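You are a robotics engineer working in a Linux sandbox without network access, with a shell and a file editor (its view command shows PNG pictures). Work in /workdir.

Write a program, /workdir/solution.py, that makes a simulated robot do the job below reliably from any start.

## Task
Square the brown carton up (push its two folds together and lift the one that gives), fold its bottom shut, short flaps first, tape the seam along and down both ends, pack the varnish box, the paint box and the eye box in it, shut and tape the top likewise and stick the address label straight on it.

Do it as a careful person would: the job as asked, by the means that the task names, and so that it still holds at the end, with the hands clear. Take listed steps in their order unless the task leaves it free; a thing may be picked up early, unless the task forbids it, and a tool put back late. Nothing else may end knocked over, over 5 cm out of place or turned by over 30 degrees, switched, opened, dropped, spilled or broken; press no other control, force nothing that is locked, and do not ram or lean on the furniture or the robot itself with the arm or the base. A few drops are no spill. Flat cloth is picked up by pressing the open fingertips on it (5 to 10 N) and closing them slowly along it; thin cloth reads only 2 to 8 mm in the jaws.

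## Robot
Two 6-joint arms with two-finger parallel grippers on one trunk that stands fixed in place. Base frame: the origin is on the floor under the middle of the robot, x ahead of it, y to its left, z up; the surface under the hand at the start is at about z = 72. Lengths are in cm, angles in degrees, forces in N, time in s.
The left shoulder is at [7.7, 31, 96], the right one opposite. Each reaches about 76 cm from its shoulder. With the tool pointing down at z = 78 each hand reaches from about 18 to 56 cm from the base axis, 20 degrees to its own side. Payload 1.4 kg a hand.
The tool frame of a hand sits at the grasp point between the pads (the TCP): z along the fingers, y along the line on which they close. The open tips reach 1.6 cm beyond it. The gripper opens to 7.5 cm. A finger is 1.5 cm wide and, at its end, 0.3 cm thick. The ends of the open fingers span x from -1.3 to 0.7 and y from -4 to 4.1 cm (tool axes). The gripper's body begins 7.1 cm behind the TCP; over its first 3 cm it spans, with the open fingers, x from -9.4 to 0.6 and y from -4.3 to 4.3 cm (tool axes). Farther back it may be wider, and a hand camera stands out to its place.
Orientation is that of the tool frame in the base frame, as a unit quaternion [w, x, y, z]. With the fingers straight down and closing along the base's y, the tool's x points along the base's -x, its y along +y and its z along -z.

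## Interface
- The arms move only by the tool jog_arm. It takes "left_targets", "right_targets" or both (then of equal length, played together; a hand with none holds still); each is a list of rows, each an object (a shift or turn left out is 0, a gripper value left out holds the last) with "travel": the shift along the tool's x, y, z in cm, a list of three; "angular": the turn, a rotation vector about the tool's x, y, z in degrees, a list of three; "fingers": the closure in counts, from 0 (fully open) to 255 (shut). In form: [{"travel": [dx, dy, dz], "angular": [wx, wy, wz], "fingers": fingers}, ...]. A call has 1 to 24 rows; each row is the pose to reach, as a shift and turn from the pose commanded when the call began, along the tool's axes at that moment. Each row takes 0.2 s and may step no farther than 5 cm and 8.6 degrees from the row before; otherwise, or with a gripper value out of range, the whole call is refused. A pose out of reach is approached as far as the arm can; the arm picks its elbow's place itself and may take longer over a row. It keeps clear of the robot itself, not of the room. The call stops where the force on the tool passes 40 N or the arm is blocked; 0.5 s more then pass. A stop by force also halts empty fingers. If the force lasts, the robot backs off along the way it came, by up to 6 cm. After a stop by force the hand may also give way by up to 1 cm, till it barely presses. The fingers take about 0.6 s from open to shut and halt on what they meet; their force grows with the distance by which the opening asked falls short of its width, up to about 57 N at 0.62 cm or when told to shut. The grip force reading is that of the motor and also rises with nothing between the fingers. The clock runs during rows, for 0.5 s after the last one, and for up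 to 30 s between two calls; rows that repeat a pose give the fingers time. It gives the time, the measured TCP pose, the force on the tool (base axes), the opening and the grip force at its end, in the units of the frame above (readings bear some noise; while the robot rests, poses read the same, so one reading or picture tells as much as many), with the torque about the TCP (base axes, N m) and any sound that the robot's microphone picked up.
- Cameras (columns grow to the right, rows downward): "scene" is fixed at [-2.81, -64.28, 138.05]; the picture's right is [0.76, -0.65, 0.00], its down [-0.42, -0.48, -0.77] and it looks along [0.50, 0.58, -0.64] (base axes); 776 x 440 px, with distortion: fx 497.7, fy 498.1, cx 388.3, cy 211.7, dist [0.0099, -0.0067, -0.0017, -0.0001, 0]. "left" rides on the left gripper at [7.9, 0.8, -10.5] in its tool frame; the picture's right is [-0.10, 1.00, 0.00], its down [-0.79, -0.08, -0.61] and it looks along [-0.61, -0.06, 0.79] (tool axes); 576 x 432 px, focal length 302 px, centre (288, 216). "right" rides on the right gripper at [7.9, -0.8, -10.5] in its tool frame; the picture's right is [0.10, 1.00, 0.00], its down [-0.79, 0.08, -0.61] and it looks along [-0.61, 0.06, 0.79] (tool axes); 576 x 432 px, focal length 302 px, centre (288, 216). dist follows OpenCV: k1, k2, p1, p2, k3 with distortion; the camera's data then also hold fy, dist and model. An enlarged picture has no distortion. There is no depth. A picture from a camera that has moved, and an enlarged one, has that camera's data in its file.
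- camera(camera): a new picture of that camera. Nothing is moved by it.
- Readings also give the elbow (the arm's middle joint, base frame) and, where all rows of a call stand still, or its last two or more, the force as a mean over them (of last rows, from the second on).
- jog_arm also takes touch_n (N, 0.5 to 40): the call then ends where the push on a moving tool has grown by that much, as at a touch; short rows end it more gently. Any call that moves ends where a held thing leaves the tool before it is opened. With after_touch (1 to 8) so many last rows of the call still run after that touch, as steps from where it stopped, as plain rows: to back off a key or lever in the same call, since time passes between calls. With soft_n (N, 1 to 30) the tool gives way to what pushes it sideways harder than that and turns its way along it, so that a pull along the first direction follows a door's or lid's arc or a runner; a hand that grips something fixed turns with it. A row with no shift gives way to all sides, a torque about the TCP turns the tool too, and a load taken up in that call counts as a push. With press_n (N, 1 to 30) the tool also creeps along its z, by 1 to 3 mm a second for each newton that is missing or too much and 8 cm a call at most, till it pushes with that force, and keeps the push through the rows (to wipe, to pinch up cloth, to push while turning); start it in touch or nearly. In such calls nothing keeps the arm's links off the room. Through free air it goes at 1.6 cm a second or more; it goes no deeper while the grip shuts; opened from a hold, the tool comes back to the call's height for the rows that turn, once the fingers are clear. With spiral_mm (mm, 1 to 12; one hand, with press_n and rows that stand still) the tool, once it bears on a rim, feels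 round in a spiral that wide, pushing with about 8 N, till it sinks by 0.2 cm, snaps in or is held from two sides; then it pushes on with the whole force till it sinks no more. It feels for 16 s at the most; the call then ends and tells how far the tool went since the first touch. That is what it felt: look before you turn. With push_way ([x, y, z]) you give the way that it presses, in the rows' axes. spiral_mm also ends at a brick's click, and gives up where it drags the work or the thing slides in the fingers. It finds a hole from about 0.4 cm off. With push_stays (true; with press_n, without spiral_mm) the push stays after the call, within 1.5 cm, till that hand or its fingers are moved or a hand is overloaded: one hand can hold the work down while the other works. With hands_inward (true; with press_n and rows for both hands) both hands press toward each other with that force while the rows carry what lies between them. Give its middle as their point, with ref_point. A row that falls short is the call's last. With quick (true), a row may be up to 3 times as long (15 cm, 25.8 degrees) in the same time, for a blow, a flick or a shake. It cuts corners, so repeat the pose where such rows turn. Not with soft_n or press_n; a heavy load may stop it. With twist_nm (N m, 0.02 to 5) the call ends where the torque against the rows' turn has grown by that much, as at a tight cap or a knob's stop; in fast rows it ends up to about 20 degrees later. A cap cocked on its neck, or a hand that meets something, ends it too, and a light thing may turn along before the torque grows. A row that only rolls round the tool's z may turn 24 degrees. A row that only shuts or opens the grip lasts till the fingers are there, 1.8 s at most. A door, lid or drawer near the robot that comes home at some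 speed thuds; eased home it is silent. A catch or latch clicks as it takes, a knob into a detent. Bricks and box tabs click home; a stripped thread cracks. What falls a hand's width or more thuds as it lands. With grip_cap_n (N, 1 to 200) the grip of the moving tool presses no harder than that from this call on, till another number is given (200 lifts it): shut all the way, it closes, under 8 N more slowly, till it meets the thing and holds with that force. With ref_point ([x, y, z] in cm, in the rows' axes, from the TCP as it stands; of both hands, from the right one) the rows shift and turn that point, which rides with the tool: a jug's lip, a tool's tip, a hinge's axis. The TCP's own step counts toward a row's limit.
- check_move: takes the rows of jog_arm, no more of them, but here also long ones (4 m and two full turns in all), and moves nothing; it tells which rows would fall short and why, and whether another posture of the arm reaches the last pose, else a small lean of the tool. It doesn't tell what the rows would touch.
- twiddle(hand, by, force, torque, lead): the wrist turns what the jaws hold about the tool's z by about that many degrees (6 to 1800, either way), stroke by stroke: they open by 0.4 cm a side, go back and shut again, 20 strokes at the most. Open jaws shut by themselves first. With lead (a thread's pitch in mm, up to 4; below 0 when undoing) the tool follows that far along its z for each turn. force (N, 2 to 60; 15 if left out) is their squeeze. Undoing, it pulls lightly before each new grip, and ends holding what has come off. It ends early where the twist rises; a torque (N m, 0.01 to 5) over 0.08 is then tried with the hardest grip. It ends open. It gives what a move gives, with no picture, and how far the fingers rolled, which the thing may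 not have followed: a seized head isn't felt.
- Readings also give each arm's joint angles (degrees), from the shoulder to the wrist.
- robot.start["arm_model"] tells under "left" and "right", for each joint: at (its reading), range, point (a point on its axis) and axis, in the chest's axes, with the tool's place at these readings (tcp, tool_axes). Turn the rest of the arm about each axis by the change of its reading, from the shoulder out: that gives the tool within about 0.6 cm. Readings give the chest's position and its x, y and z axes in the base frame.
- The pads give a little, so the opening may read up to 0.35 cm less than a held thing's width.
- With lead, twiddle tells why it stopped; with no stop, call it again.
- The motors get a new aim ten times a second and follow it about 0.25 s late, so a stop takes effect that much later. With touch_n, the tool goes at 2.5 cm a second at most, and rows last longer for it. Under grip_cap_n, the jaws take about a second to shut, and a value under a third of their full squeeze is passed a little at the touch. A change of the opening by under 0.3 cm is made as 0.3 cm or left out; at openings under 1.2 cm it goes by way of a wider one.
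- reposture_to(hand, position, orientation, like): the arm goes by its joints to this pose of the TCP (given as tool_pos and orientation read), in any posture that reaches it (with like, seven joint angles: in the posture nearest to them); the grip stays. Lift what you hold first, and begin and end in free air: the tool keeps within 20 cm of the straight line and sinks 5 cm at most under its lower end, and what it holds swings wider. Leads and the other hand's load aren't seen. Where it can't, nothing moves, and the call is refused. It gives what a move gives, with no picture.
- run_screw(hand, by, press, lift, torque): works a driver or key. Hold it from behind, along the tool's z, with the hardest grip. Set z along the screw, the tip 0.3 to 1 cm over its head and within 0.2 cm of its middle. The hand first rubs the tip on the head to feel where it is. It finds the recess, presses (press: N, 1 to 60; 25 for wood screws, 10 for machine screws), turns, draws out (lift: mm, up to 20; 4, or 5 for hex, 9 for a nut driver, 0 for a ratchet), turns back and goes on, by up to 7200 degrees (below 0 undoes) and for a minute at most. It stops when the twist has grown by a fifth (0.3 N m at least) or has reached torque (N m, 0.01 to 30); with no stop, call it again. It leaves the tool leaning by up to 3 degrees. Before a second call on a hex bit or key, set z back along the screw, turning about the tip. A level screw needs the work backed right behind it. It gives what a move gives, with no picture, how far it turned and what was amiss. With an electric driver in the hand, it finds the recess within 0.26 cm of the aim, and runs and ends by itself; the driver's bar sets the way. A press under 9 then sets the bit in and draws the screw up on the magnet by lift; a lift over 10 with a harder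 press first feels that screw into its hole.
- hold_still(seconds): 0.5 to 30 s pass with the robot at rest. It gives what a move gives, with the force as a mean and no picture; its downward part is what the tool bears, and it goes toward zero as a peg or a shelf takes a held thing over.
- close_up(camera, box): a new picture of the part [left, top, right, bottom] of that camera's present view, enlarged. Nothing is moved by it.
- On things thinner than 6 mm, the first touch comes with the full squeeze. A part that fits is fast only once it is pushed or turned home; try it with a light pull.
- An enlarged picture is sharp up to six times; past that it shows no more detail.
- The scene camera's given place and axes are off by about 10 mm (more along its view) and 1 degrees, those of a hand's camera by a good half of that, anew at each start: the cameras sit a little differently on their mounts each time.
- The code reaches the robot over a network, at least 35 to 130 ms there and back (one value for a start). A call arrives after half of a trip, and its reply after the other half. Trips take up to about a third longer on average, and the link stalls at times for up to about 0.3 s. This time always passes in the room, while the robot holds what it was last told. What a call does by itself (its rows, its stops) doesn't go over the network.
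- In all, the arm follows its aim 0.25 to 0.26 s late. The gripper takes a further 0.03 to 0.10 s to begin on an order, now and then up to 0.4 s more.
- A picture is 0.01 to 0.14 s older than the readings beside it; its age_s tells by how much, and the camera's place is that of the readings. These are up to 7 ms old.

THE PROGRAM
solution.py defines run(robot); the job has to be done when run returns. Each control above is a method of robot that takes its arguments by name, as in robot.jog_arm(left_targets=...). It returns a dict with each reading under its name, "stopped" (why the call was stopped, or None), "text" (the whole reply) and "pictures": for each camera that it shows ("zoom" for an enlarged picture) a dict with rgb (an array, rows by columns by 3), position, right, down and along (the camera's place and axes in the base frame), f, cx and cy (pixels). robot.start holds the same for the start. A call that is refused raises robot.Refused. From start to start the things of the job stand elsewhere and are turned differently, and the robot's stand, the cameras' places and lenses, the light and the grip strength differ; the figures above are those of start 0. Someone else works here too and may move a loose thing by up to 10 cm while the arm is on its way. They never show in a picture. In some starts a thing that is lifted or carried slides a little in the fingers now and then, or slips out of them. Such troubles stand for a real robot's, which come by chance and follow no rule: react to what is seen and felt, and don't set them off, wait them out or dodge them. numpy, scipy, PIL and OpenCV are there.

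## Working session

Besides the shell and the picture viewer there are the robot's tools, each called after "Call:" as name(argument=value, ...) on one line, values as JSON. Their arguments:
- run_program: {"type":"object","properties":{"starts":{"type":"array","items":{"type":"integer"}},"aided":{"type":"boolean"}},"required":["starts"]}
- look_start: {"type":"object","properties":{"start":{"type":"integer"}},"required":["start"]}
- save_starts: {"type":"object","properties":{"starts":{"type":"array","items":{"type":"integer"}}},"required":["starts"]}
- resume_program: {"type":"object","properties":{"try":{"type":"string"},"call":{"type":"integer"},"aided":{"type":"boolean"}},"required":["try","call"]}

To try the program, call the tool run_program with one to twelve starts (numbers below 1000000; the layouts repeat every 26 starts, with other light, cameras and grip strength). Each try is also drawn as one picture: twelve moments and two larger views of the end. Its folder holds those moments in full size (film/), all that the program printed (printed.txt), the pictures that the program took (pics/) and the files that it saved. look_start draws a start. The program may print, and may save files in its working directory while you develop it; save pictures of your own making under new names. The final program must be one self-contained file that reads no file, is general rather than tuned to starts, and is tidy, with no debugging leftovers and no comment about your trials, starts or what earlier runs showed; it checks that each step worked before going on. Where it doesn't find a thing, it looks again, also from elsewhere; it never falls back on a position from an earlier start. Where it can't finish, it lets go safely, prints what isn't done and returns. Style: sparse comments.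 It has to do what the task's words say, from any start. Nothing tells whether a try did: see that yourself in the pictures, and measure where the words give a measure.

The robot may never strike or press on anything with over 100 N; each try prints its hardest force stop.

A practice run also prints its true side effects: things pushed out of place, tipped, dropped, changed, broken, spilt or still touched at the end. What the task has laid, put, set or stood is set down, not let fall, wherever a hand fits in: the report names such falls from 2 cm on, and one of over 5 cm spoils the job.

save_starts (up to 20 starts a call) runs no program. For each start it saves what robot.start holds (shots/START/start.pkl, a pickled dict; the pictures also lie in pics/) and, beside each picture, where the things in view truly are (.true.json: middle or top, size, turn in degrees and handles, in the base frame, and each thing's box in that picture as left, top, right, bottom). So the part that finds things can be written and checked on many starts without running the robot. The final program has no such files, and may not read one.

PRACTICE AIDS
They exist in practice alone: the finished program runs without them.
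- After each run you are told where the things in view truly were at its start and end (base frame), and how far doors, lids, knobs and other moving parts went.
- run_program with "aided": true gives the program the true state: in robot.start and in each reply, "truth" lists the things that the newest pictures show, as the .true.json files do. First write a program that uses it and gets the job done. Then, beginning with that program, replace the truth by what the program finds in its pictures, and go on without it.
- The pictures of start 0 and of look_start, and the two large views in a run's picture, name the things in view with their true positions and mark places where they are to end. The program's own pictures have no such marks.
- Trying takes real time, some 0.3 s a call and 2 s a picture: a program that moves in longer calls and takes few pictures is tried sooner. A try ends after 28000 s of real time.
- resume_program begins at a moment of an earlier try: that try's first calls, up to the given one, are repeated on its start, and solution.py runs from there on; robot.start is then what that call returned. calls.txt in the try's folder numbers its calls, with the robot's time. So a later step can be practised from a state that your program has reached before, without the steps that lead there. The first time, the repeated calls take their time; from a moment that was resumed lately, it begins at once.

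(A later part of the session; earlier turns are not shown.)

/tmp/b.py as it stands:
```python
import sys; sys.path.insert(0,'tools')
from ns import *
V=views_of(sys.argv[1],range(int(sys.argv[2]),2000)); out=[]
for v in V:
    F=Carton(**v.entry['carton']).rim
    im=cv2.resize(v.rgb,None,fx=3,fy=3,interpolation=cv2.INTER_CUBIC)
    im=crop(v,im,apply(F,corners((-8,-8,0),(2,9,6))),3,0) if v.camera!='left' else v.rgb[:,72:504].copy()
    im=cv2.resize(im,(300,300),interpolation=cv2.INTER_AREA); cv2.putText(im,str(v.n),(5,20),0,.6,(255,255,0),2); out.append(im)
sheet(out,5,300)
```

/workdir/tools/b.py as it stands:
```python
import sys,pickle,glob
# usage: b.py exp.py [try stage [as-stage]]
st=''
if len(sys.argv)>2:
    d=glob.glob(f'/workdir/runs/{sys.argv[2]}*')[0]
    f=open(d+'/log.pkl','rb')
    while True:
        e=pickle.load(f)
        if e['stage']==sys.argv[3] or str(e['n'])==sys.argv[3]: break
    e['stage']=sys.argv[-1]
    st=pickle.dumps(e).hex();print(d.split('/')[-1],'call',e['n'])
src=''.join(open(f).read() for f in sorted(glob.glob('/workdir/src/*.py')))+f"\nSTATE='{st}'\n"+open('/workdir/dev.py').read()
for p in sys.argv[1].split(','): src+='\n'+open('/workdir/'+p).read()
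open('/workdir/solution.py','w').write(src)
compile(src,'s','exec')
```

```bash
cd /workdir && cat src/i_tape.py src/j_pack.py src/l_job.py
```

```text
# ------------------------------------------------------------------ taping

ROLLER = vec(14.1, -5, 2.9)
LEG = 6.0  # how far down an end wall the roller goes


def upright(y, z, slope):
    """The gun in the frame of the carton's rim: its roller's middle at (y, z), its handle rising ahead at the slope."""
    return tip_at(vec(0, y, z), axes(-X, vec(0, -cos(slope), -sin(slope))), ROLLER)


def handle_grips(tilt, way, along):
    return side_grips(tilt, way, vec(along, -1.7, 2.5))


STROKE = np.array([upright(*p) for p in ((-14.5, 1, 95), (-14.5, -LEG, 95), (-2, 1.5, 95), (3, 1.5, 77), (7, 1.5, 62), (9.2, 1.5, 60), (12.8, 1.2, 44),
                                         (12.2, -LEG, 44), (12.4, -LEG, 64), (17, 3, 64))])
USUAL_GRIP = handle_grips(25, 1, -7)


class Taper(Folder):
    def stroke_grips(self):
        tilt, along = grid(np.arange(15, 31, 2.5), np.arange(-9, -5.9))
        return handle_grips(tilt, 1, along), ((tilt - 24) / 8) ** 2 + ((along + 6.5) / 2) ** 2

    def move_gun(self, goals, goal_cost):
        tilt, way, along = grid(np.arange(-30, 31, 10), (-1, 1), (-9, -7))
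        usable = (way > 0) | (tilt < 5)
        self.shift('right', self.gun, handle_grips(tilt, way, along)[usable], ((tilt / 30) ** 2 + (along / 7) ** 2)[usable], goals, goal_cost)

    def ready_gun(self):
        """Lay the gun where it can be taken with the grip for taping, if it does not lie so."""
        strained = lambda frames: self.awkward('right', self.gun, frames, handle_grips(vec(20, 25), 1, -7))
        for _ in range(3):
            if strained(self.gun.at[None])[0] < 5:
                return
            goals = flat(*grid(np.arange(self.edge + 12, 56, 2), np.arange(-62, -45, 2), np.arange(0, 91, 6)))
            d, a = apart(goals, self.gun.at)
            self.move_gun(goals, (d / 10) ** 2 + (a / 40) ** 2 + 4 * strained(goals))

    def sense_grip(self):
        """See along the seam how the gun has turned and slid in the fingers."""
        arm, gun = self.right, self.gun
        self.go('left', self.gaze('left', apply(arm.at @ inv(arm.grip), (7, -2, 2.9)), self.obstacles() + self.other('left'), 25, 36, self.carton.yaw + 90), 7.5)
        arm.load = []
        frames = lambda P: arm.at @ pose(vec(P[:, 0], 0, P[:, 1]), rot(Y, P[:, 2])) @ inv(arm.grip)
        views = [self.picture(c) for c in ('left', 'scene')]
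        found = gun.match(views, frames, (0, 0, 0), (0.6, 0.6, 5), 0.4)
        arm.take(gun, inv(gun.at) @ arm.at if found else arm.grip)
        arm.point, gun.at = apply(inv(arm.grip), ROLLER), None
        self.glance(views)

    def hold_shut(self):
        """Press both long flaps down with the left fingers, near the left end."""
        c = self.carton
        lean, way, roll = grid(np.arange(20, 61, 5), np.arange(-10, 11, 10), (90, 270))
        Rs = rot(Z, way) @ rot(X, -lean) @ DOWN @ rot(Z, roll)
        between = FLAP * (sin(c.near) - sin(c.far)) / 2
        paths = np.stack([c.rim @ tip_at(vec(x, 6.5, z), Rs) for x, z in ((between, 9), (between, 4.5), (0, 0.4))], 1)
        above, on, down = paths[self.choose('left', paths, ((lean - 45) / 10) ** 2 + (way / 8) ** 2, 7.5, self.clutter(), c.blocks(()))]
        self.left.point = TIP
        self.go('left', above, 7.5)
        self.line({'left': on}, {'left': -3 * Z}, step=0.8)
        self.line({'left': down}, {'left': -12 * Z}, step=0.8, rest=2)
        self.line({'left': down}, {'left': -7 * Z}, gaps={'left': 3.2}, rest=3, grip_cap_n=200)
        self.line({'left': down}, {'left': -15 * Z}, rest=1)
        self.carton = c.closed

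    def plan_steadying(self):
        """Poses above and on the far flap, beside the tape's lane."""
        Rs = leanings(np.arange(16, 73, 8), 20, 30)
        i, y = grid(np.arange(len(Rs)), (-5, -2, 1, 4, 7))
        paths = np.stack([tip_at(apply(self.carton.rim, vec(5.6, y, z)), Rs[i], END) for z in (4, 0.3)], 1)
        heel = (FLANK @ np.swapaxes(Rs, 1, 2))[..., 2].min(1)
        cost = (3 * np.maximum(1 - heel, 0)) ** 2 + 2 * Rs[:, 2, 2] + 2
        arm, stroke = self.right, self.carton.rim @ STROKE[2:] @ self.right.grip
        avoid = swept('right', stroke, arm.gap, arm.load) + [(T, half, radius + 4) for T, half, radius in swept('right', stroke[3:], arm.gap)]
        return paths[self.choose('left', paths, cost[i] + (y / 6) ** 2, 0, self.clutter() + avoid, self.carton.blocks(), 1.5)]

    def stroke(self):
        """Roll the tape up the right end, along the seam and down the left end, and cut it there."""
        arm, rim = self.right, self.carton.rim
        Q, trim = rim[:3, :3], np.zeros(3)

        def roll(y, z, slope, along=0.0, up=0.0, free=(1, 1, 1), step=0.6, rest=0):
            if not self.line({'right': shifted(rim @ upright(y, z, slope) @ arm.grip, Q @ trim)}, {'right': Q @ vec(0, along, up)}, step, 4, rest):
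                raise Halt('the tape gun was stopped')
            miss = vec(0, y, z) - apply(inv(rim), arm.tip)
            trim[:] = np.clip(trim + 0.7 * vec(*free) * miss, -4, 4)
            G['mem'].setdefault('roll', []).append((y, z, *miss, *trim))
            return miss

        on_wall, on_top = (1, 0, 1), (1, 1, 0)
        above, down = self.plan_steadying()
        roll(-14.5, -LEG, 95, step=1.5)
        roll(-13.2, -LEG, 95, rest=1)
        roll(-12.2, -LEG, 95, 5.5, free=on_wall, rest=1)
        for z in (-LEG, -3.3, -0.8):
            roll(-12.2, z, 95, 5.5, 0.5, on_wall)
        roll(-12.2, 0, 95, 1, free=X)
        roll(-11.8, 1.8, 95, 0.5, free=on_wall)
        roll(-9.6, 1.8, 95, 0.5, -1, on_top)
        for y in (-9.2, -7, -4.5, -2):
            roll(y, 1.5, 95, 0.8, -8, on_top)
        self.line({'left': shifted(self.left.aim, Q @ vec(0, 2, 3))}, step=1.2)
        self.left.point = END
        self.travel('left', above, self.obstacles(), 0)
        self.line({'left': down}, {'left': -15 * Z}, step=1)
        for y, slope in ((0.5, 86), (3, 77), (5.2, 68), (7, 62), (8.3, 60), (9.2, 60)):
            roll(y, 1.5, slope, 0.8, -8, on_top)
        roll(9.2, 1.5, 60, 0, -1, on_top)
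        roll(10.5, 2, 44)
        for out in (0, 1.2, 2.4, 3.6):
            roll(12.8 + out, 1.2, 44)
            if roll(12.6 + out, -1, 44, free=on_top, rest=1)[2] > -1.3:
                break
        else:
            raise Halt('the roller does not get over the end')
        self.line({'left': down}, {'left': Q @ vec(0, 2.5, -15)})
        for z in (-1, -3.5, -LEG):
            roll(12.2 + out, z, 44, -5.5, -0.5 * (z < -1), on_wall)
        roll(12.4 + out, -LEG + 0.5, 64, -4, free=on_wall)
        self.line({'left': down}, {'left': -15 * Z})
        roll(16 + out, -LEG + 1, 64)
        roll(17 + out, 3, 64, step=1.5)
        self.line({'left': above}, step=1.2)

    def lay_tape(self):
        self.ready_gun()
        grips, cost = self.stroke_grips()
        self.park('left')
        self.pick('right', self.gun, grips, cost, self.carton.rim @ STROKE @ grips[:, None])
        self.travel('right', self.carton.rim @ STROKE[0] @ self.right.grip, self.obstacles(), pace=0.6)
        self.sense_grip()
        self.hold_shut()
        self.stroke()
        self.park('left')
        self.put('right', self.gun.taken_from)

    def bare_spots(self):
        """The spots along the seam and down both ends that show no tape."""
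        views = []
        for h in HANDS:
            self.park(OTHER[h])
            self.go(h, self.gaze(h, apply(self.carton.rim, 8 * SIDE[h] * Y), self.obstacles(), 45, 28, self.carton.yaw + 90 * SIDE[h]), 7.5)
            views.append(self.picture(h))
        return LANE[self.carton.tape_shown(views) < TAPED]

    def move_to(self, place, zone=()):
        """Bring the carton to one of its places, and clear the way for that."""
        if norm(vec(*apart(self.carton.at, flat(**place))) / (3, 7)) > 1:
            self.clear([block(blend(self.carton.at, flat(**place), t), (20, 34, 20)) for t in (0, 0.5, 1)] + list(zone))
            self.carry(replace(self.carton, **place))
            self.look(*HINGES)

    def tape(self):
        rim = inv(self.carton.at) @ self.carton.rim
        keys, load = rim @ STROKE @ USUAL_GRIP, carried(GUN_RODS, USUAL_GRIP)
        x, y, yaw = grid(np.arange(max(38.0, self.edge + 10), 51), np.arange(-24.0, -9), np.arange(35.0, 51, 2))
        off_seam = apply(inv(flat(x, y, yaw)), SHOULDER['left'])[:, 0]
        cost = ((x - 46) / 3) ** 2 + ((y + 19) / 4) ** 2 + ((yaw - 43) / 6) ** 2 + np.maximum(3.5 - off_seam, 0) ** 2
        place = self.station(x, y, yaw, cost, 16, dict(right=keys), load)
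        print('  tape place', *place.values())
        self.move_to(place, swept('right', flat(**place) @ keys, 2, load))
        self.lay_tape()

    def seal(self):
        """Shut and tape the upper flaps, again if any of the seam shows bare."""
        for turn in range(4):
            if self.carton != self.carton.closed:
                self.shut(self.fold_place)
            else:
                self.move_to(self.fold_place)
                if len(self.bare_spots()) == 0:
                    return
            if turn < 3:
                self.tape()
                self.look(*HINGES)
        raise Halt('the tape does not cover the seam')

    def return_gun(self):
        home = self.gun.home
        for _ in range(3):
            if home is None or norm(vec(*apart(self.gun.at, home)) / (2.5, 12)) < 1:
                return
            dx, dy, turn = grid((-1, 0, 1), (-1, 0, 1), (-6, 0, 6))
            self.move_gun(home @ flat(dx, dy, turn, 0), norm(vec(dx, dy, turn / 6)))
            self.still_there('right', self.gun)
        raise Halt('the tape gun is not back in its place')


# ----------------------------------------------------------------- packing

# Where each box goes across the carton. The eye box lies on the paint box.
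PLACES = {'varnish box': 3.6, 'paint box': -3.2}


class Packer(Taper):
    def turn_over(self):
        for _ in range(5):
            before = self.carton
            if before.lower and not before.lying:
                return
            self.carry(Carton(**self.fold_place, lower=90, lying=not before.lying))
            self.look(rivals=[before])
        raise Halt('the carton does not turn over')

    def hand_over(self, box, grips, grip_cost):
        """Lay a box where the right hand can take it, if it does not lie so."""
        for _ in range(3):
            goals, cost = self.box_places()
            strained = self.awkward('right', box, np.concatenate([[box.at], goals]), grips, grip_cost - grip_cost.min())
            if strained[0] < 5:
                return
            self.shift_box(box, goals, cost + apart(goals, box.at)[0] / 20 + 4 * strained[1:])

    def pack_box(self, box):
        c, under = self.carton, self.boxes[1]
        x, near_y, z = (*np.clip(under.inside[:2], -3.2, 3.2), under.high[2] + 0.7) if box is self.boxes[2] else (PLACES[box.name], None, 0.7)
        tilt, way, y, lean = grid(np.arange(0, 21, 5), (-1, 1), np.arange(-3.5, 3.6, 0.5), np.arange(-12, 13, 4))
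        grips = side_grips(tilt, way, vec(0, 0, box.grip_height))
        held = lambda x, z, lean: pose(vec(x, y, z), rot(Y, lean) @ rot(Z, -90 * way))
        goals = held(x, z + box.high[1] * np.abs(sin(lean)), lean)
        way_in = np.stack([held(0, 20, -22), held(x / 2, 13, -12), held(x, 9, lean), shifted(goals, 2.5 * Z), goals], 1) @ grips[:, None]
        q, cost = strain('right', c.at @ way_in)
        cost += 6 * np.maximum(2 - clearance('right', q, box.width + 1, [], c.blocks()).min(1), 0) ** 2 + (lean / 12) ** 2 + ((tilt - 12) / 10) ** 2
        if near_y is not None:
            cost += 4 * np.maximum(np.abs(y - near_y) - 1.5, 0) ** 2
        self.hand_over(box, grips[::len(grips) // 10], cost.reshape(10, -1).min(1))
        i = self.pick('right', box, grips, cost, c.at @ way_in)
        self.go('right', c.at @ way_in[i, 0], pace=0.7)
        at = self.glance()
        for T in way_in[i, :4]:
            self.line({'right': at @ T}, step=1.2)
        self.release('right', at @ goals[i], 2.5)
        box.at = None
        for T in way_in[i, 2::-1]:
            self.line({'right': at @ T}, step=1.5)
        if not self.note_if_packed(box):
            self.seek(box)

    def note_if_packed(self, box):
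        frames = lambda P: self.carton.at @ flat(*P.T)
        view = self.picture('right', False)
        view.grey = view.grey + LIGHT_INSIDE
        if box.match([view], frames, (0, 0, 90, 2), (2.5, 3.5, 30, 1), 0.2):
            box.inside = apply(inv(self.carton.at), box.at[:3, 3])
        box.at = None
        return box.inside is not None

    def seek(self, thing):
        """Find a thing that has got away. A box may have fallen into the carton."""
        if thing in self.boxes and self.carton and self.carton.lower:
            self.go('right', self.gaze('right', self.carton.at[:3, 3], self.obstacles(), 90, 36), 7.5)
            if self.note_if_packed(thing):
                return
        self.search(thing)

    def pack(self):
        for box in self.boxes:
            for _ in range(3):
                if box.inside is None:
                    self.pack_box(box)
            if box.inside is None:
                raise Halt(f'the {box.name} does not get into the carton')


# ----------------------------------------------------------------- the job

class Job(Labeller):
    def withdraw(self, hand):
        """Take a hand a little way out of whatever it is doing, in the direction with the most room."""
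        arm = self.arms[hand]
        ways = vec(*grid((-1, 0, 1), (-1, 0, 1), (0.3, 1, 2.5)))
        q, room = inverse(hand, shifted(arm.at, unit(ways)[:, None] * vec(1.5, 3.5, 6, 9)[:, None]))
        free = np.minimum(clearance(hand, q, arm.gap, self.obstacles() + self.other(hand), load=arm.load), 4).sum(1)
        best = np.argmax(free + unit(ways)[:, 2] - 99 * (room.min(1) < 0))
        self.line({hand: arm.at})
        if room[best].min() >= 0:
            self.line({hand: forward(hand, q[best, -1])}, step=1.5)
        self.resync(hand)

    def let_go(self):
        """Put down what the hands hold, and take them clear."""
        for h in HANDS:
            self.withdraw(h)
        for h, arm in self.arms.items():
            if arm.held:
                self.put(h, arm.held.taken_from)
            self.park(h)

    def recover(self):
        self.let_go()
        if self.carton:
            self.look(*HINGES)
        for thing in (self.gun, *self.boxes):
            if thing.at is None and thing.taken_from is not None and thing.inside is None:
                self.seek(thing)

    def attempt(self, step):
        """Do a step, and after any trouble take stock and do the rest of it. Gives the trouble that stayed, if any."""
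        trouble = None
        for _ in range(4):
            try:
                if trouble:
                    self.recover()
                step()
                return None
            except Halt as why:
                trouble = why
        return trouble

    def steps(self):
        return [('find the things', self.survey), ('square the carton up', self.square_up), ('stand it bottom up', self.stand_square),
                ('shut and tape the bottom', self.seal), ('turn it over', self.turn_over), ('pack the boxes', self.pack),
                ('shut and tape the top', self.seal), ('stick the label on', self.label), ('put the tape gun back', self.return_gun)]


def run(robot):
    job = Job(robot)
    steps = job.steps()
    for k, (_, step) in enumerate(steps):
        trouble = job.attempt(step)
        if trouble:
            print(f'Not done, because {trouble}:', '; '.join(name for name, _ in steps[k:]))
            break
    trouble = job.attempt(job.let_go)
    if trouble:
        print(f'The hands are not clear, because {trouble}.')
```

```bash
cd /workdir && python3 tools/b.py exp/full.py && timeout 560 python3 tools/dry.py 1,17,11,2 > /tmp/dry.txt 2>&1; grep -v "^  score\|^  lack" /tmp/dry.txt | head -40
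```

```text
--- 1 calls 574 rows 4384 pics 145 cpu 20
14 > slide flat carton [ 34.4 -27. ] {'right': array([[  0., -11.,   1.],
--- 17 calls 556 rows 4367 pics 135 cpu 19
25 > slide flat carton [ 39.8 -29.6] {'right': array([[  0., -11.,   1.],
--- 11 calls 571 rows 4279 pics 145 cpu 19
12 > slide eye box [40.9 -2. ] {'left': array([[ 0. ,  0. ,  2.8],
31 > slide flat carton [ 35.7 -29.9] {'right': array([[  0., -11.,   1.],
--- 2 calls 563 rows 4394 pics 137 cpu 19
3 > slide flat carton [ 41.8 -31. ] {'right': array([[  0., -11.,   1.],
14 > slide flat carton [ 40.3 -27. ] {'right': array([[  0., -11.,   1.],
```

Call:
run_program(starts=[79,80,81,89,95,96,85,91], aided=true)

```text
start 79: the program ran to its end; ended at 1498 s after 795 calls; force stops 0; side effects: none; picture: runs/079_start79/film.png
truly, at the start (base frame, cm): brown carton middle [33.5, -14.9, 72.2], turned -90.0 degrees; varnish box middle [46.6, 15.1, 74.1], turned 96.0 degrees; brown carton inside top [29.1, -14.9, 79.8], turned -90.0 degrees; paint box middle [28.1, 20.5, 73.6], turned -146.0 degrees; eye box middle [33.0, 0.7, 73.4], turned 19.0 degrees; address label middle [57.1, 8.2, 79.5], turned -68.0 degrees; brown carton left bottom flap middle [25.1, -11.8, 72.8], turned to 0.0 degrees (shut 90.0, open 0.0); brown carton left wall middle [33.6, -11.9, 72.8], turned to 2.0 degrees (shut 90.0, open 0.0); brown carton front bottom flap middle [24.7, -14.8, 72.2], turned to 0.0 degrees (shut 90.0, open 0.0); label feeder middle [59.5, 9.2, 75.7], turned -68.0 degrees; brown carton back wall middle [33.4, -29.9, 73.1], turned to 178.0 degrees (shut 90.0, open 0.0); brown carton back bottom flap middle [24.6, -29.8, 73.1], turned to 0.0 degrees (shut 90.0, open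 0.0); brown carton left top flap middle [42.1, -11.9, 72.8], turned to 0.0 degrees (shut 90.0, open 0.0); brown carton front top flap middle [42.4, -15.0, 72.2], turned to 0.0 degrees (shut 90.0, open 0.0); brown carton right bottom flap middle [24.9, -32.8, 72.4], turned to -0.0 degrees (shut 90.0, open 0.0); brown carton right wall middle [33.4, -32.9, 72.4], turned to 2.0 degrees (shut 90.0, open 0.0)
truly, at the end (base frame, cm): brown carton middle [48.3, -19.6, 77.2], turned -85.0 degrees; address label middle [37.2, -20.9, 82.5], turned -176.0 degrees; brown carton right top flap middle [41.3, -27.2, 81.9], turned to 89.9 degrees (shut 90.0, open 0.0); brown carton back top flap middle [36.8, -20.7, 82.3], turned to 90.2 degrees (shut 90.0, open 0.0); brown carton right wall middle [41.6, -31.0, 77.2], turned to 89.4 degrees (shut 90.0, open 0.0); brown carton back wall middle [33.0, -21.1, 77.2], turned to 90.6 degrees (shut 90.0, open 0.0); gift tray middle [20.3, 60.0, 73.7], turned -90.0 degrees; brown carton front top flap middle [44.5, -19.9, 82.3], turned to 90.2 degrees (shut 90.0, open 0.0); red tape gun middle [46.9, -58.0, 74.9], turned 1.0 degrees
truly, parts that move: brown carton left bottom flap turns from 90 (shut) to 0 (open) degrees: 0 at the start, 0 to 107 on the way, 89.7 at the end; brown carton left wall turns from 90 (shut) to 0 (open) degrees: 2 at the start, 2 to 135 on the way, 89.4 at the end; brown carton front bottom flap turns from 90 (shut) to 0 (open) degrees: 0 at the start, -1 to 90.3 on the way, 90 at the end; brown carton back wall turns from 90 (shut) to 0 (open) degrees: 178 at the start, 45 to 178 on the way, 90.6 at the end; brown carton back bottom flap turns from 90 (shut) to 0 (open) degrees: 0 at the start, -0.9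 to 90.3 on the way, 90 at the end; brown carton left top flap turns from 90 (shut) to 0 (open) degrees: 0 at the start, -1 to 102.6 on the way, 89.9 at the end; brown carton front top flap turns from 90 (shut) to 0 (open) degrees: 0 at the start, -1.8 to 90.3 on the way, 90.2 at the end; brown carton right bottom flap turns from 90 (shut) to 0 (open) degrees: -0 at the start, -0 to 110.5 on the way, 89.7 at the end

start 80: the program ran to its end; ended at 1467 s after 790 calls; force stops 0; side effects: none; picture: runs/079_start80/film.png
truly, at the start (base frame, cm): brown carton middle [51.1, -21.3, 72.2], turned -70.0 degrees; varnish box middle [41.7, 8.4, 74.1], turned -131.0 degrees; brown carton inside top [46.9, -22.8, 79.8], turned -70.0 degrees; paint box middle [56.0, 20.3, 73.6], turned 82.0 degrees; eye box middle [45.1, 21.2, 73.4], turned 25.0 degrees; address label middle [53.0, 3.0, 79.5], turned -104.0 degrees; brown carton left bottom flap middle [42.0, -21.3, 72.8], turned to 0.0 degrees (shut 90.0, open 0.0); gift tray middle [35.3, 55.0, 73.7], turned -90.0 degrees; brown carton front bottom flap middle [42.7, -24.2, 72.2], turned to 0.0 degrees (shut 90.0, open 0.0); brown carton left wall middle [50.0, -18.4, 72.8], turned to 2.0 degrees (shut 90.0, open 0.0); brown carton left top flap middle [58.0, -15.6, 72.8], turned to 0.0 degrees (shut 90.0, open 0.0); label feeder middle [55.6, 2.3, 75.7], turned -104.0 degrees; brown carton back bottom flap middle [47.7, -38.4, 73.1], turned to 0.0 degrees (shut 90.0, open 0.0); folded yellow t-shirt middle [56.5, 54.5, 75.0], turned -89.0 degrees; brown carton front top flap middle [59.4, -18.3, 72.2], turned to 0.0 degrees (shut 90.0, open 0.0); folded blue t-shirt middle [55.7,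 54.9, 73.0], turned -91.0 degrees
truly, at the end (base frame, cm): brown carton middle [49.3, -19.8, 77.2], turned -109.0 degrees; address label middle [38.6, -16.4, 82.5], turned 161.0 degrees; brown carton right top flap middle [39.8, -23.8, 81.9], turned to 89.9 degrees (shut 90.0, open 0.0); brown carton right wall middle [38.5, -27.4, 77.2], turned to 89.7 degrees (shut 90.0, open 0.0); gift tray middle [35.3, 55.0, 73.7], turned -90.0 degrees; brown carton back top flap middle [38.4, -16.1, 82.3], turned to 90.2 degrees (shut 90.0, open 0.0); brown carton front top flap middle [45.7, -18.6, 82.3], turned to 90.2 degrees (shut 90.0, open 0.0)
truly, parts that move: brown carton left bottom flap turns from 90 (shut) to 0 (open) degrees: 0 at the start, 0 to 111.6 on the way, 89.7 at the end; brown carton front bottom flap turns from 90 (shut) to 0 (open) degrees: 0 at the start, -1.6 to 90.3 on the way, 90 at the end; brown carton left wall turns from 90 (shut) to 0 (open) degrees: 2 at the start, 2 to 135 on the way, 89.7 at the end; brown carton left top flap turns from 90 (shut) to 0 (open) degrees: 0 at the start, -0.1 to 116.9 on the way, 89.9 at the end; brown carton back bottom flap turns from 90 (shut) to 0 (open) degrees: 0 at the start, -0.4 to 90.3 on the way, 90.1 at the end; brown carton front top flap turns from 90 (shut) to 0 (open) degrees: 0 at the start, -2.3 to 90.2 on the way, 90.2 at the end; brown carton right bottom flap turns from 90 (shut) to 0 (open) degrees: -0 at the start, -0 to 106.8 on the way, 89.7 at the end; brown carton back wall turns from 90 (shut) to 0 (open) degrees: 178 at the start, 45 to 178 on the way, 90.3 at the end

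start 81: the program ran to its end; ended at 1373 s after 746 calls; force stops 0; side effects: none; picture: runs/079_start81/film.png
truly, at the start (base frame, cm): brown carton middle [43.1, -11.7, 72.2], turned -78.0 degrees; varnish box middle [52.0, 23.8, 74.1], turned -13.0 degrees; brown carton inside top [38.8, -12.6, 79.8], turned -78.0 degrees; paint box middle [53.9, 9.9, 73.6], turned -84.0 degrees; eye box middle [62.4, 6.1, 73.4], turned -154.0 degrees; address label middle [64.3, 18.5, 79.5], turned -91.0 degrees; brown carton left bottom flap middle [34.2, -10.5, 72.8], turned to 0.0 degrees (shut 90.0, open 0.0); brown carton front bottom flap middle [34.4, -13.5, 72.2], turned to 0.0 degrees (shut 90.0, open 0.0); brown carton left wall middle [42.5, -8.8, 72.8], turned to 2.0 degrees (shut 90.0, open 0.0); brown carton back bottom flap middle [37.5, -28.2, 73.1], turned to 0.0 degrees (shut 90.0, open 0.0); brown carton back wall middle [46.2, -26.4, 73.1], turned to 178.0 degrees (shut 90.0, open 0.0); brown carton left top flap middle [50.8, -7.0, 72.8], turned to 0.0 degrees (shut 90.0, open 0.0); gift tray middle [30.3, 65.0, 73.7], turned -90.0 degrees; brown carton front top flap middle [51.8, -9.9, 72.2], turned to 0.0 degrees (shut 90.0, open 0.0); brown carton back top flap middle [54.9, -24.5, 73.1], turned to 0.0 degrees (shut 90.0, open 0.0); folded yellow t-shirt middle [51.5, 64.5, 75.0], turned -89.0 degrees
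truly, at the end (base frame, cm): brown carton middle [54.0, 4.2, 77.3], turned -26.0 degrees; address label middle [64.3, 18.5, 79.5], turned -91.0 degrees; brown carton back top flap middle [48.9, -6.2, 82.3], turned to 90.3 degrees (shut 90.0, open 0.0); brown carton left top flap middle [44.4, 0.3, 81.9], turned to 90.0 degrees (shut 90.0, open 0.0); brown carton front top flap middle [52.3, 0.8, 82.3], turned to 90.3 degrees (shut 90.0, open 0.0); brown carton left wall middle [41.0, 2.0, 77.3], turned to 89.7 degrees (shut 90.0, open 0.0); brown carton right top flap middle [56.8, -5.8, 81.9], turned to 90.0 degrees (shut 90.0, open 0.0); brown carton back wall middle [47.3, -9.6, 77.2], turned to 90.3 degrees (shut 90.0, open 0.0); brown carton right wall middle [60.2, -7.4, 77.3], turned to 89.7 degrees (shut 90.0, open 0.0); leaflet middle [79.2, -17.0, 85.3], turned -90.0 degrees
truly, parts that move: brown carton left bottom flap turns from 90 (shut) to 0 (open) degrees: 0 at the start, 0 to 111.4 on the way, 89.7 at the end; brown carton front bottom flap turns from 90 (shut) to 0 (open) degrees: 0 at the start, -1 to 90.3 on the way, 90 at the end; brown carton left wall turns from 90 (shut) to 0 (open) degrees: 2 at the start, 2 to 135 on the way, 89.7 at the end; brown carton back bottom flap turns from 90 (shut) to 0 (open) degrees: 0 at the start, -0.4 to 90.3 on the way, 90 at the end; brown carton back wall turns from 90 (shut) to 0 (open) degrees: 178 at the start, 45 to 178 on the way, 90.3 at the end; brown carton left top flap turns from 90 (shut) to 0 (open) degrees: 0 at the start, -1 to 109.8 on the way, 90 at the end; brown carton front top flap turns from 90 (shut) to 0 (open) degrees: 0 at the start, -2.5 to 90.3 on the way, 90.3 at the end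; brown carton back top flap turns from 90 (shut) to 0 (open) degrees: 0 at the start, -1.6 to 90.3 on the way, 90.3 at the end

start 89: the program ran to its end; ended at 3801 s after 1955 calls; force stops 0; side effects: none; picture: runs/079_start89/film.png
truly, at the start (base frame, cm): varnish box middle [29.5, -2.9, 74.1], turned -179.0 degrees; brown carton inside top [31.8, -23.3, 79.8], turned -78.0 degrees; paint box middle [36.2, 22.4, 73.6], turned -175.0 degrees; eye box middle [43.4, -0.1, 73.4], turned -81.0 degrees; address label middle [52.6, 3.9, 79.5], turned -76.0 degrees; folded yellow t-shirt middle [41.5, 54.6, 75.0], turned -89.0 degrees; brown carton back wall middle [39.3, -37.0, 73.1], turned to 178.0 degrees (shut 90.0, open 0.0); brown carton left wall middle [35.5, -19.4, 72.8], turned to 2.0 degrees (shut 90.0, open 0.0); folded blue t-shirt middle [40.7, 54.9, 73.0], turned -91.0 degrees; brown carton front bottom flap middle [27.5, -24.2, 72.2], turned to 0.0 degrees (shut 90.0, open 0.0); brown carton back bottom flap middle [30.6, -38.9, 73.1], turned to 0.0 degrees (shut 90.0, open 0.0); brown carton left bottom flap middle [27.2, -21.2, 72.8], turned to 0.0 degrees (shut 90.0, open 0.0); brown carton right wall middle [40.0, -40.0, 72.4], turned to 2.0 degrees (shut 90.0, open 0.0); brown carton front top flap middle [44.8, -20.5, 72.2], turned to 0.0 degrees (shut 90.0, open 0.0); brown carton back top flap middle [48.0, -35.1, 73.1], turned to 0.0 degrees (shut 90.0, open 0.0); brown carton left top flap middle [43.8, -17.6, 72.8], turned to 0.0 degrees (shut 90.0, open 0.0)
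truly, at the end (base frame, cm): brown carton middle [47.0, -20.6, 77.2], turned -79.0 degrees; address label middle [36.2, -22.3, 82.5], turned -171.0 degrees; brown carton right top flap middle [40.8, -28.8, 81.9], turned to 89.8 degrees (shut 90.0, open 0.0); brown carton back top flap middle [35.7, -22.8, 82.3], turned to 90.1 degrees (shut 90.0, open 0.0); brown carton back wall middle [32.0, -23.6, 77.2], turned to 90.3 degrees (shut 90.0, open 0.0); brown carton right wall middle [41.5, -32.6, 77.2], turned to 89.7 degrees (shut 90.0, open 0.0); gift tray middle [20.3, 55.0, 73.7], turned -90.0 degrees; brown carton front top flap middle [43.3, -21.3, 82.3], turned to 90.1 degrees (shut 90.0, open 0.0); folded yellow t-shirt middle [41.5, 54.6, 75.0], turned -89.0 degrees; folded blue t-shirt middle [40.7, 54.9, 73.0], turned -91.0 degrees; red tape gun middle [46.9, -58.8, 74.9], turned -9.0 degrees
truly, parts that move: brown carton back wall turns from 90 (shut) to 0 (open) degrees: 178 at the start, 45 to 178 on the way, 90.3 at the end; brown carton left wall turns from 90 (shut) to 0 (open) degrees: 2 at the start, 2 to 135 on the way, 89.6 at the end; brown carton front bottom flap turns from 90 (shut) to 0 (open) degrees: 0 at the start, -1.6 to 90.3 on the way, 90 at the end; brown carton back bottom flap turns from 90 (shut) to 0 (open) degrees: 0 at the start, -0.9 to 90.3 on the way, 90 at the end; brown carton left bottom flap turns from 90 (shut) to 0 (open) degrees: 0 at the start, 0 to 111.4 on the way, 89.7 at the end; brown carton right wall turns from 90 (shut) to 0 (open) degrees: 2 at the start, 2 to 135 on the way, 89.7 at the end; brown carton front top flap turns from 90 (shut) to 0 (open) degrees: 0 at the start, -2.5 to 90.3 on the way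, 90.1 at the end; brown carton back top flap turns from 90 (shut) to 0 (open) degrees: 0 at the start, -1.5 to 90.3 on the way, 90.1 at the end

start 95: the program ran to its end; ended at 1236 s after 660 calls; force stops 0; side effects: none; picture: runs/079_start95/film.png
truly, at the start (base frame, cm): brown carton middle [44.2, -21.9, 72.2], turned -89.0 degrees; varnish box middle [30.0, -2.8, 74.1], turned -49.0 degrees; brown carton inside top [39.7, -21.9, 79.8], turned -89.0 degrees; paint box middle [42.0, -3.2, 73.6], turned -49.0 degrees; eye box middle [32.9, 14.6, 73.4], turned -34.0 degrees; address label middle [53.9, 5.5, 79.5], turned -100.0 degrees; folded yellow t-shirt middle [46.5, 54.5, 75.0], turned -89.0 degrees; folded blue t-shirt middle [45.7, 54.9, 73.0], turned -91.0 degrees; brown carton left bottom flap middle [35.6, -19.0, 72.8], turned to 0.0 degrees (shut 90.0, open 0.0); brown carton front bottom flap middle [35.3, -22.0, 72.2], turned to 0.0 degrees (shut 90.0, open 0.0); brown carton back bottom flap middle [35.5, -37.0, 73.1], turned to 0.0 degrees (shut 90.0, open 0.0); brown carton left wall middle [44.1, -18.8, 72.8], turned to 2.0 degrees (shut 90.0, open 0.0); brown carton back wall middle [44.4, -36.8, 73.1], turned to 178.0 degrees (shut 90.0, open 0.0); brown carton left top flap middle [52.6, -18.7, 72.8], turned to 0.0 degrees (shut 90.0, open 0.0); brown carton front top flap middle [53.1, -21.7, 72.2], turned to 0.0 degrees (shut 90.0, open 0.0); brown carton back top flap middle [53.3, -36.7, 73.1], turned to 0.0 degrees (shut 90.0, open 0.0)
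truly, at the end (base frame, cm): brown carton middle [46.6, -15.6, 77.2], turned -89.0 degrees; varnish box middle [42.7, -16.3, 74.9], turned 97.0 degrees; paint box middle [36.7, -20.1, 74.3], turned 88.0 degrees; eye box middle [35.8, -17.7, 77.3], turned 91.0 degrees; address label middle [53.9, 5.5, 79.5], turned -100.0 degrees; brown carton front top flap middle [46.6, -15.6, 86.1], turned to -0.7 degrees (shut 90.0, open 0.0); brown carton back wall middle [31.2, -16.1, 77.2], turned to 90.4 degrees (shut 90.0, open 0.0); brown carton back top flap middle [33.6, -16.0, 85.2], turned to 39.8 degrees (shut 90.0, open 0.0); brown carton left top flap middle [38.7, -9.0, 82.2], turned to 85.5 degrees (shut 90.0, open 0.0); brown carton left wall middle [38.6, -5.2, 77.2], turned to 89.6 degrees (shut 90.0, open 0.0); brown carton right top flap middle [39.0, -22.7, 82.2], turned to 86.3 degrees (shut 90.0, open 0.0); brown carton front bottom flap middle [42.7, -15.7, 72.2], turned to 90.0 degrees (shut 90.0, open 0.0); brown carton right bottom flap middle [39.0, -22.7, 72.5], turned to 89.7 degrees (shut 90.0, open 0.0); brown carton right wall middle [39.1, -26.5, 77.2], turned to 89.6 degrees (shut 90.0, open 0.0); leaflet middle [70.7, -26.2, 85.3], turned -90.0 degrees; label feeder middle [56.4, 5.1, 75.7], turned -100.0 degrees
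truly, parts that move: brown carton left bottom flap turns from 90 (shut) to 0 (open) degrees: 0 at the start, 0 to 110.4 on the way, 89.7 at the end; brown carton front bottom flap turns from 90 (shut) to 0 (open) degrees: 0 at the start, -1.1 to 90.3 on the way, 90 at the end; brown carton back bottom flap turns from 90 (shut) to 0 (open) degrees: 0 at the start, -0.6 to 90.3 on the way, 90 at the end; brown carton left wall turns from 90 (shut) to 0 (open) degrees: 2 at the start, 2 to 135 on the way, 89.6 at the end; brown carton back wall turns from 90 (shut) to 0 (open) degrees: 178 at the start, 45 to 178 on the way, 90.4 at the end; brown carton left top flap turns from 90 (shut) to 0 (open) degrees: 0 at the start, 0 to 107.4 on the way, 85.5 at the end; brown carton front top flap turns from 90 (shut) to 0 (open) degrees: 0 at the start, -1.8 to 2.7 on the way, -0.7 at the end; brown carton back top flap turns from 90 (shut) to 0 (open) degrees: 0 at the start, -1.5 to 85 on the way, 39.8 at the end

start 96: the program ran to its end; ended at 1626 s after 889 calls; force stops 0; side effects: none; picture: runs/079_start96/film.png
truly, at the start (base frame, cm): brown carton middle [36.5, -6.1, 72.2], turned -65.0 degrees; varnish box middle [31.4, 13.3, 74.1], turned 88.0 degrees; brown carton inside top [32.5, -8.0, 79.8], turned -65.0 degrees; paint box middle [44.9, 14.2, 73.6], turned 138.0 degrees; eye box middle [31.9, 31.7, 73.4], turned 112.0 degrees; address label middle [50.2, 28.8, 79.5], turned -58.0 degrees; brown carton left bottom flap middle [27.5, -7.0, 72.8], turned to 0.0 degrees (shut 90.0, open 0.0); brown carton front bottom flap middle [28.5, -9.9, 72.2], turned to 0.0 degrees (shut 90.0, open 0.0); brown carton left wall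 middle [35.2, -3.4, 72.8], turned to 2.0 degrees (shut 90.0, open 0.0); brown carton back bottom flap middle [34.8, -23.5, 73.1], turned to 0.0 degrees (shut 90.0, open 0.0); brown carton back wall middle [42.9, -19.7, 73.1], turned to 178.0 degrees (shut 90.0, open 0.0); brown carton left top flap middle [42.9, 0.2, 72.8], turned to 0.0 degrees (shut 90.0, open 0.0); brown carton right bottom flap middle [36.4, -26.1, 72.4], turned to -0.0 degrees (shut 90.0, open 0.0); brown carton front top flap middle [44.6, -2.4, 72.2], turned to 0.0 degrees (shut 90.0, open 0.0); brown carton right wall middle [44.1, -22.5, 72.4], turned to 2.0 degrees (shut 90.0, open 0.0); label feeder middle [52.4, 30.2, 75.7], turned -58.0 degrees
truly, at the end (base frame, cm): brown carton middle [47.7, -19.6, 77.2], turned -81.0 degrees; address label middle [36.4, -21.5, 82.5], turned -172.0 degrees; brown carton right top flap middle [41.1, -27.5, 81.9], turned to 89.9 degrees (shut 90.0, open 0.0); brown carton back top flap middle [36.3, -21.4, 82.3], turned to 90.2 degrees (shut 90.0, open 0.0); brown carton right wall middle [41.7, -31.3, 77.2], turned to 89.6 degrees (shut 90.0, open 0.0); brown carton back wall middle [32.5, -21.9, 77.2], turned to 90.4 degrees (shut 90.0, open 0.0); brown carton front top flap middle [43.9, -20.1, 82.3], turned to 90.2 degrees (shut 90.0, open 0.0); gift tray middle [25.3, 70.0, 73.7], turned -90.0 degrees; label feeder middle [52.4, 30.2, 75.7], turned -58.0 degrees; red tape gun middle [53.4, -49.2, 74.9], turned 6.0 degrees
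truly, parts that move: brown carton left bottom flap turns from 90 (shut) to 0 (open) degrees: 0 at the start, 0 to 107.8 on the way, 89.7 at the end; brown carton front bottom flap turns from 90 (shut) to 0 (open) degrees: 0 at the start, -1.2 to 90.3 on the way, 90 at the end; brown carton left wall turns from 90 (shut) to 0 (open) degrees: 2 at the start, 2 to 135 on the way, 89.6 at the end; brown carton back bottom flap turns from 90 (shut) to 0 (open) degrees: 0 at the start, -0.8 to 90.3 on the way, 90 at the end; brown carton back wall turns from 90 (shut) to 0 (open) degrees: 178 at the start, 45 to 178 on the way, 90.4 at the end; brown carton left top flap turns from 90 (shut) to 0 (open) degrees: 0 at the start, -0.3 to 104.2 on the way, 89.9 at the end; brown carton right bottom flap turns from 90 (shut) to 0 (open) degrees: -0 at the start, -0 to 105.2 on the way, 89.7 at the end; brown carton front top flap turns from 90 (shut) to 0 (open) degrees: 0 at the start, -8.1 to 90.3 on the way, 90.2 at the end

start 85: the program ran to its end; ended at 1546 s after 845 calls; force stops 0; side effects: none; picture: runs/079_start85/film.png
truly, at the start (base frame, cm): brown carton middle [49.6, -18.6, 72.2], turned -88.0 degrees; varnish box middle [41.1, 1.8, 74.1], turned -89.0 degrees; brown carton inside top [45.1, -18.8, 79.8], turned -88.0 degrees; paint box middle [59.0, 24.7, 73.6], turned -7.0 degrees; eye box middle [46.8, 11.5, 73.4], turned 164.0 degrees; address label middle [60.9, 11.3, 79.5], turned -119.0 degrees; brown carton left bottom flap middle [41.0, -16.0, 72.8], turned to 0.0 degrees (shut 90.0, open 0.0); brown carton front bottom flap middle [40.7, -19.0, 72.2], turned to 0.0 degrees (shut 90.0, open 0.0); gift tray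 middle [35.3, 60.0, 73.7], turned -90.0 degrees; brown carton back bottom flap middle [41.3, -34.0, 73.1], turned to 0.0 degrees (shut 90.0, open 0.0); brown carton left wall middle [49.5, -15.6, 72.8], turned to 2.0 degrees (shut 90.0, open 0.0); brown carton right bottom flap middle [41.9, -37.0, 72.4], turned to -0.0 degrees (shut 90.0, open 0.0); brown carton back wall middle [50.2, -33.6, 73.1], turned to 178.0 degrees (shut 90.0, open 0.0); brown carton right wall middle [50.4, -36.6, 72.4], turned to 2.0 degrees (shut 90.0, open 0.0); brown carton left top flap middle [57.9, -15.2, 72.8], turned to 0.0 degrees (shut 90.0, open 0.0); brown carton front top flap middle [58.5, -18.2, 72.2], turned to 0.0 degrees (shut 90.0, open 0.0)
truly, at the end (base frame, cm): brown carton middle [50.6, -12.7, 77.2], turned -95.0 degrees; address label middle [39.5, -12.1, 82.5], turned 175.0 degrees; brown carton right top flap middle [42.3, -18.8, 81.9], turned to 89.9 degrees (shut 90.0, open 0.0); brown carton right wall middle [42.0, -22.6, 77.2], turned to 89.6 degrees (shut 90.0, open 0.0); gift tray middle [35.3, 60.0, 73.7], turned -90.0 degrees; brown carton back top flap middle [39.1, -11.7, 82.3], turned to 90.2 degrees (shut 90.0, open 0.0); brown carton back wall middle [35.3, -11.3, 77.2], turned to 90.4 degrees (shut 90.0, open 0.0); brown carton front top flap middle [46.8, -12.3, 82.3], turned to 90.2 degrees (shut 90.0, open 0.0)
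truly, parts that move: brown carton left bottom flap turns from 90 (shut) to 0 (open) degrees: 0 at the start, 0 to 115.2 on the way, 89.7 at the end; brown carton front bottom flap turns from 90 (shut) to 0 (open) degrees: 0 at the start, -1.3 to 90.3 on the way, 90 at the end; brown carton back bottom flap turns from 90 (shut) to 0 (open) degrees: 0 at the start, -0.5 to 90.3 on the way, 90 at the end; brown carton left wall turns from 90 (shut) to 0 (open) degrees: 2 at the start, 2 to 135 on the way, 89.6 at the end; brown carton right bottom flap turns from 90 (shut) to 0 (open) degrees: -0 at the start, -0 to 109.6 on the way, 89.7 at the end; brown carton back wall turns from 90 (shut) to 0 (open) degrees: 178 at the start, 45 to 178 on the way, 90.4 at the end; brown carton right wall turns from 90 (shut) to 0 (open) degrees: 2 at the start, 2 to 135 on the way, 89.6 at the end; brown carton left top flap turns from 90 (shut) to 0 (open) degrees: 0 at the start, 0 to 108.6 on the way, 89.9 at the end

start 91: the program ran to its end; ended at 1477 s after 797 calls; force stops 0; side effects: none; picture: runs/079_start91/film.png
truly, at the start (base frame, cm): brown carton middle [36.3, -5.8, 72.2], turned -80.0 degrees; varnish box middle [31.8, 23.4, 74.1], turned -7.0 degrees; brown carton inside top [31.9, -6.5, 79.8], turned -80.0 degrees; paint box middle [39.4, 12.9, 73.6], turned 85.0 degrees; eye box middle [43.6, 26.8, 73.4], turned -158.0 degrees; address label middle [57.8, 16.0, 79.5], turned -79.0 degrees; brown carton left bottom flap middle [27.4, -4.2, 72.8], turned to 0.0 degrees (shut 90.0, open 0.0); brown carton left wall middle [35.8, -2.8, 72.8], turned to 2.0 degrees (shut 90.0, open 0.0); brown carton front bottom flap middle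 [27.5, -7.2, 72.2], turned to 0.0 degrees (shut 90.0, open 0.0); brown carton back bottom flap middle [30.0, -22.0, 73.1], turned to 0.0 degrees (shut 90.0, open 0.0); brown carton back wall middle [38.8, -20.5, 73.1], turned to 178.0 degrees (shut 90.0, open 0.0); brown carton left top flap middle [44.2, -1.4, 72.8], turned to 0.0 degrees (shut 90.0, open 0.0); brown carton front top flap middle [45.0, -4.3, 72.2], turned to 0.0 degrees (shut 90.0, open 0.0); brown carton right bottom flap middle [30.9, -24.9, 72.4], turned to -0.0 degrees (shut 90.0, open 0.0); brown carton right wall middle [39.3, -23.5, 72.4], turned to 2.0 degrees (shut 90.0, open 0.0); brown carton back top flap middle [47.6, -19.0, 73.1], turned to 0.0 degrees (shut 90.0, open 0.0)
truly, at the end (base frame, cm): brown carton middle [45.7, -13.0, 77.2], turned -97.0 degrees; address label middle [35.0, -11.6, 82.5], turned 173.0 degrees; brown carton right top flap middle [37.3, -18.8, 81.9], turned to 89.9 degrees (shut 90.0, open 0.0); brown carton right wall middle [36.8, -22.6, 77.2], turned to 89.9 degrees (shut 90.0, open 0.0); brown carton front top flap middle [41.9, -12.5, 82.3], turned to 90.2 degrees (shut 90.0, open 0.0); folded yellow t-shirt middle [46.5, 64.5, 75.0], turned -89.0 degrees; folded blue t-shirt middle [45.7, 64.9, 73.0], turned -91.0 degrees
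truly, parts that move: brown carton left bottom flap turns from 90 (shut) to 0 (open) degrees: 0 at the start, 0 to 113.7 on the way, 89.7 at the end; brown carton left wall turns from 90 (shut) to 0 (open) degrees: 2 at the start, 2 to 135 on the way, 89.9 at the end; brown carton front bottom flap turns from 90 (shut) to 0 (open) degrees: 0 at the start, -1.2 to 90.3 on the way, 90 at the end; brown carton back bottom flap turns from 90 (shut) to 0 (open) degrees: 0 at the start, -0.1 to 90.3 on the way, 90 at the end; brown carton back wall turns from 90 (shut) to 0 (open) degrees: 178 at the start, 45 to 178 on the way, 90.1 at the end; brown carton left top flap turns from 90 (shut) to 0 (open) degrees: 0 at the start, -1.6 to 111.2 on the way, 89.9 at the end; brown carton front top flap turns from 90 (shut) to 0 (open) degrees: 0 at the start, -2.4 to 90.3 on the way, 90.2 at the end; brown carton right bottom flap turns from 90 (shut) to 0 (open) degrees: -0 at the start, -0 to 108.4 on the way, 89.7 at the end
```

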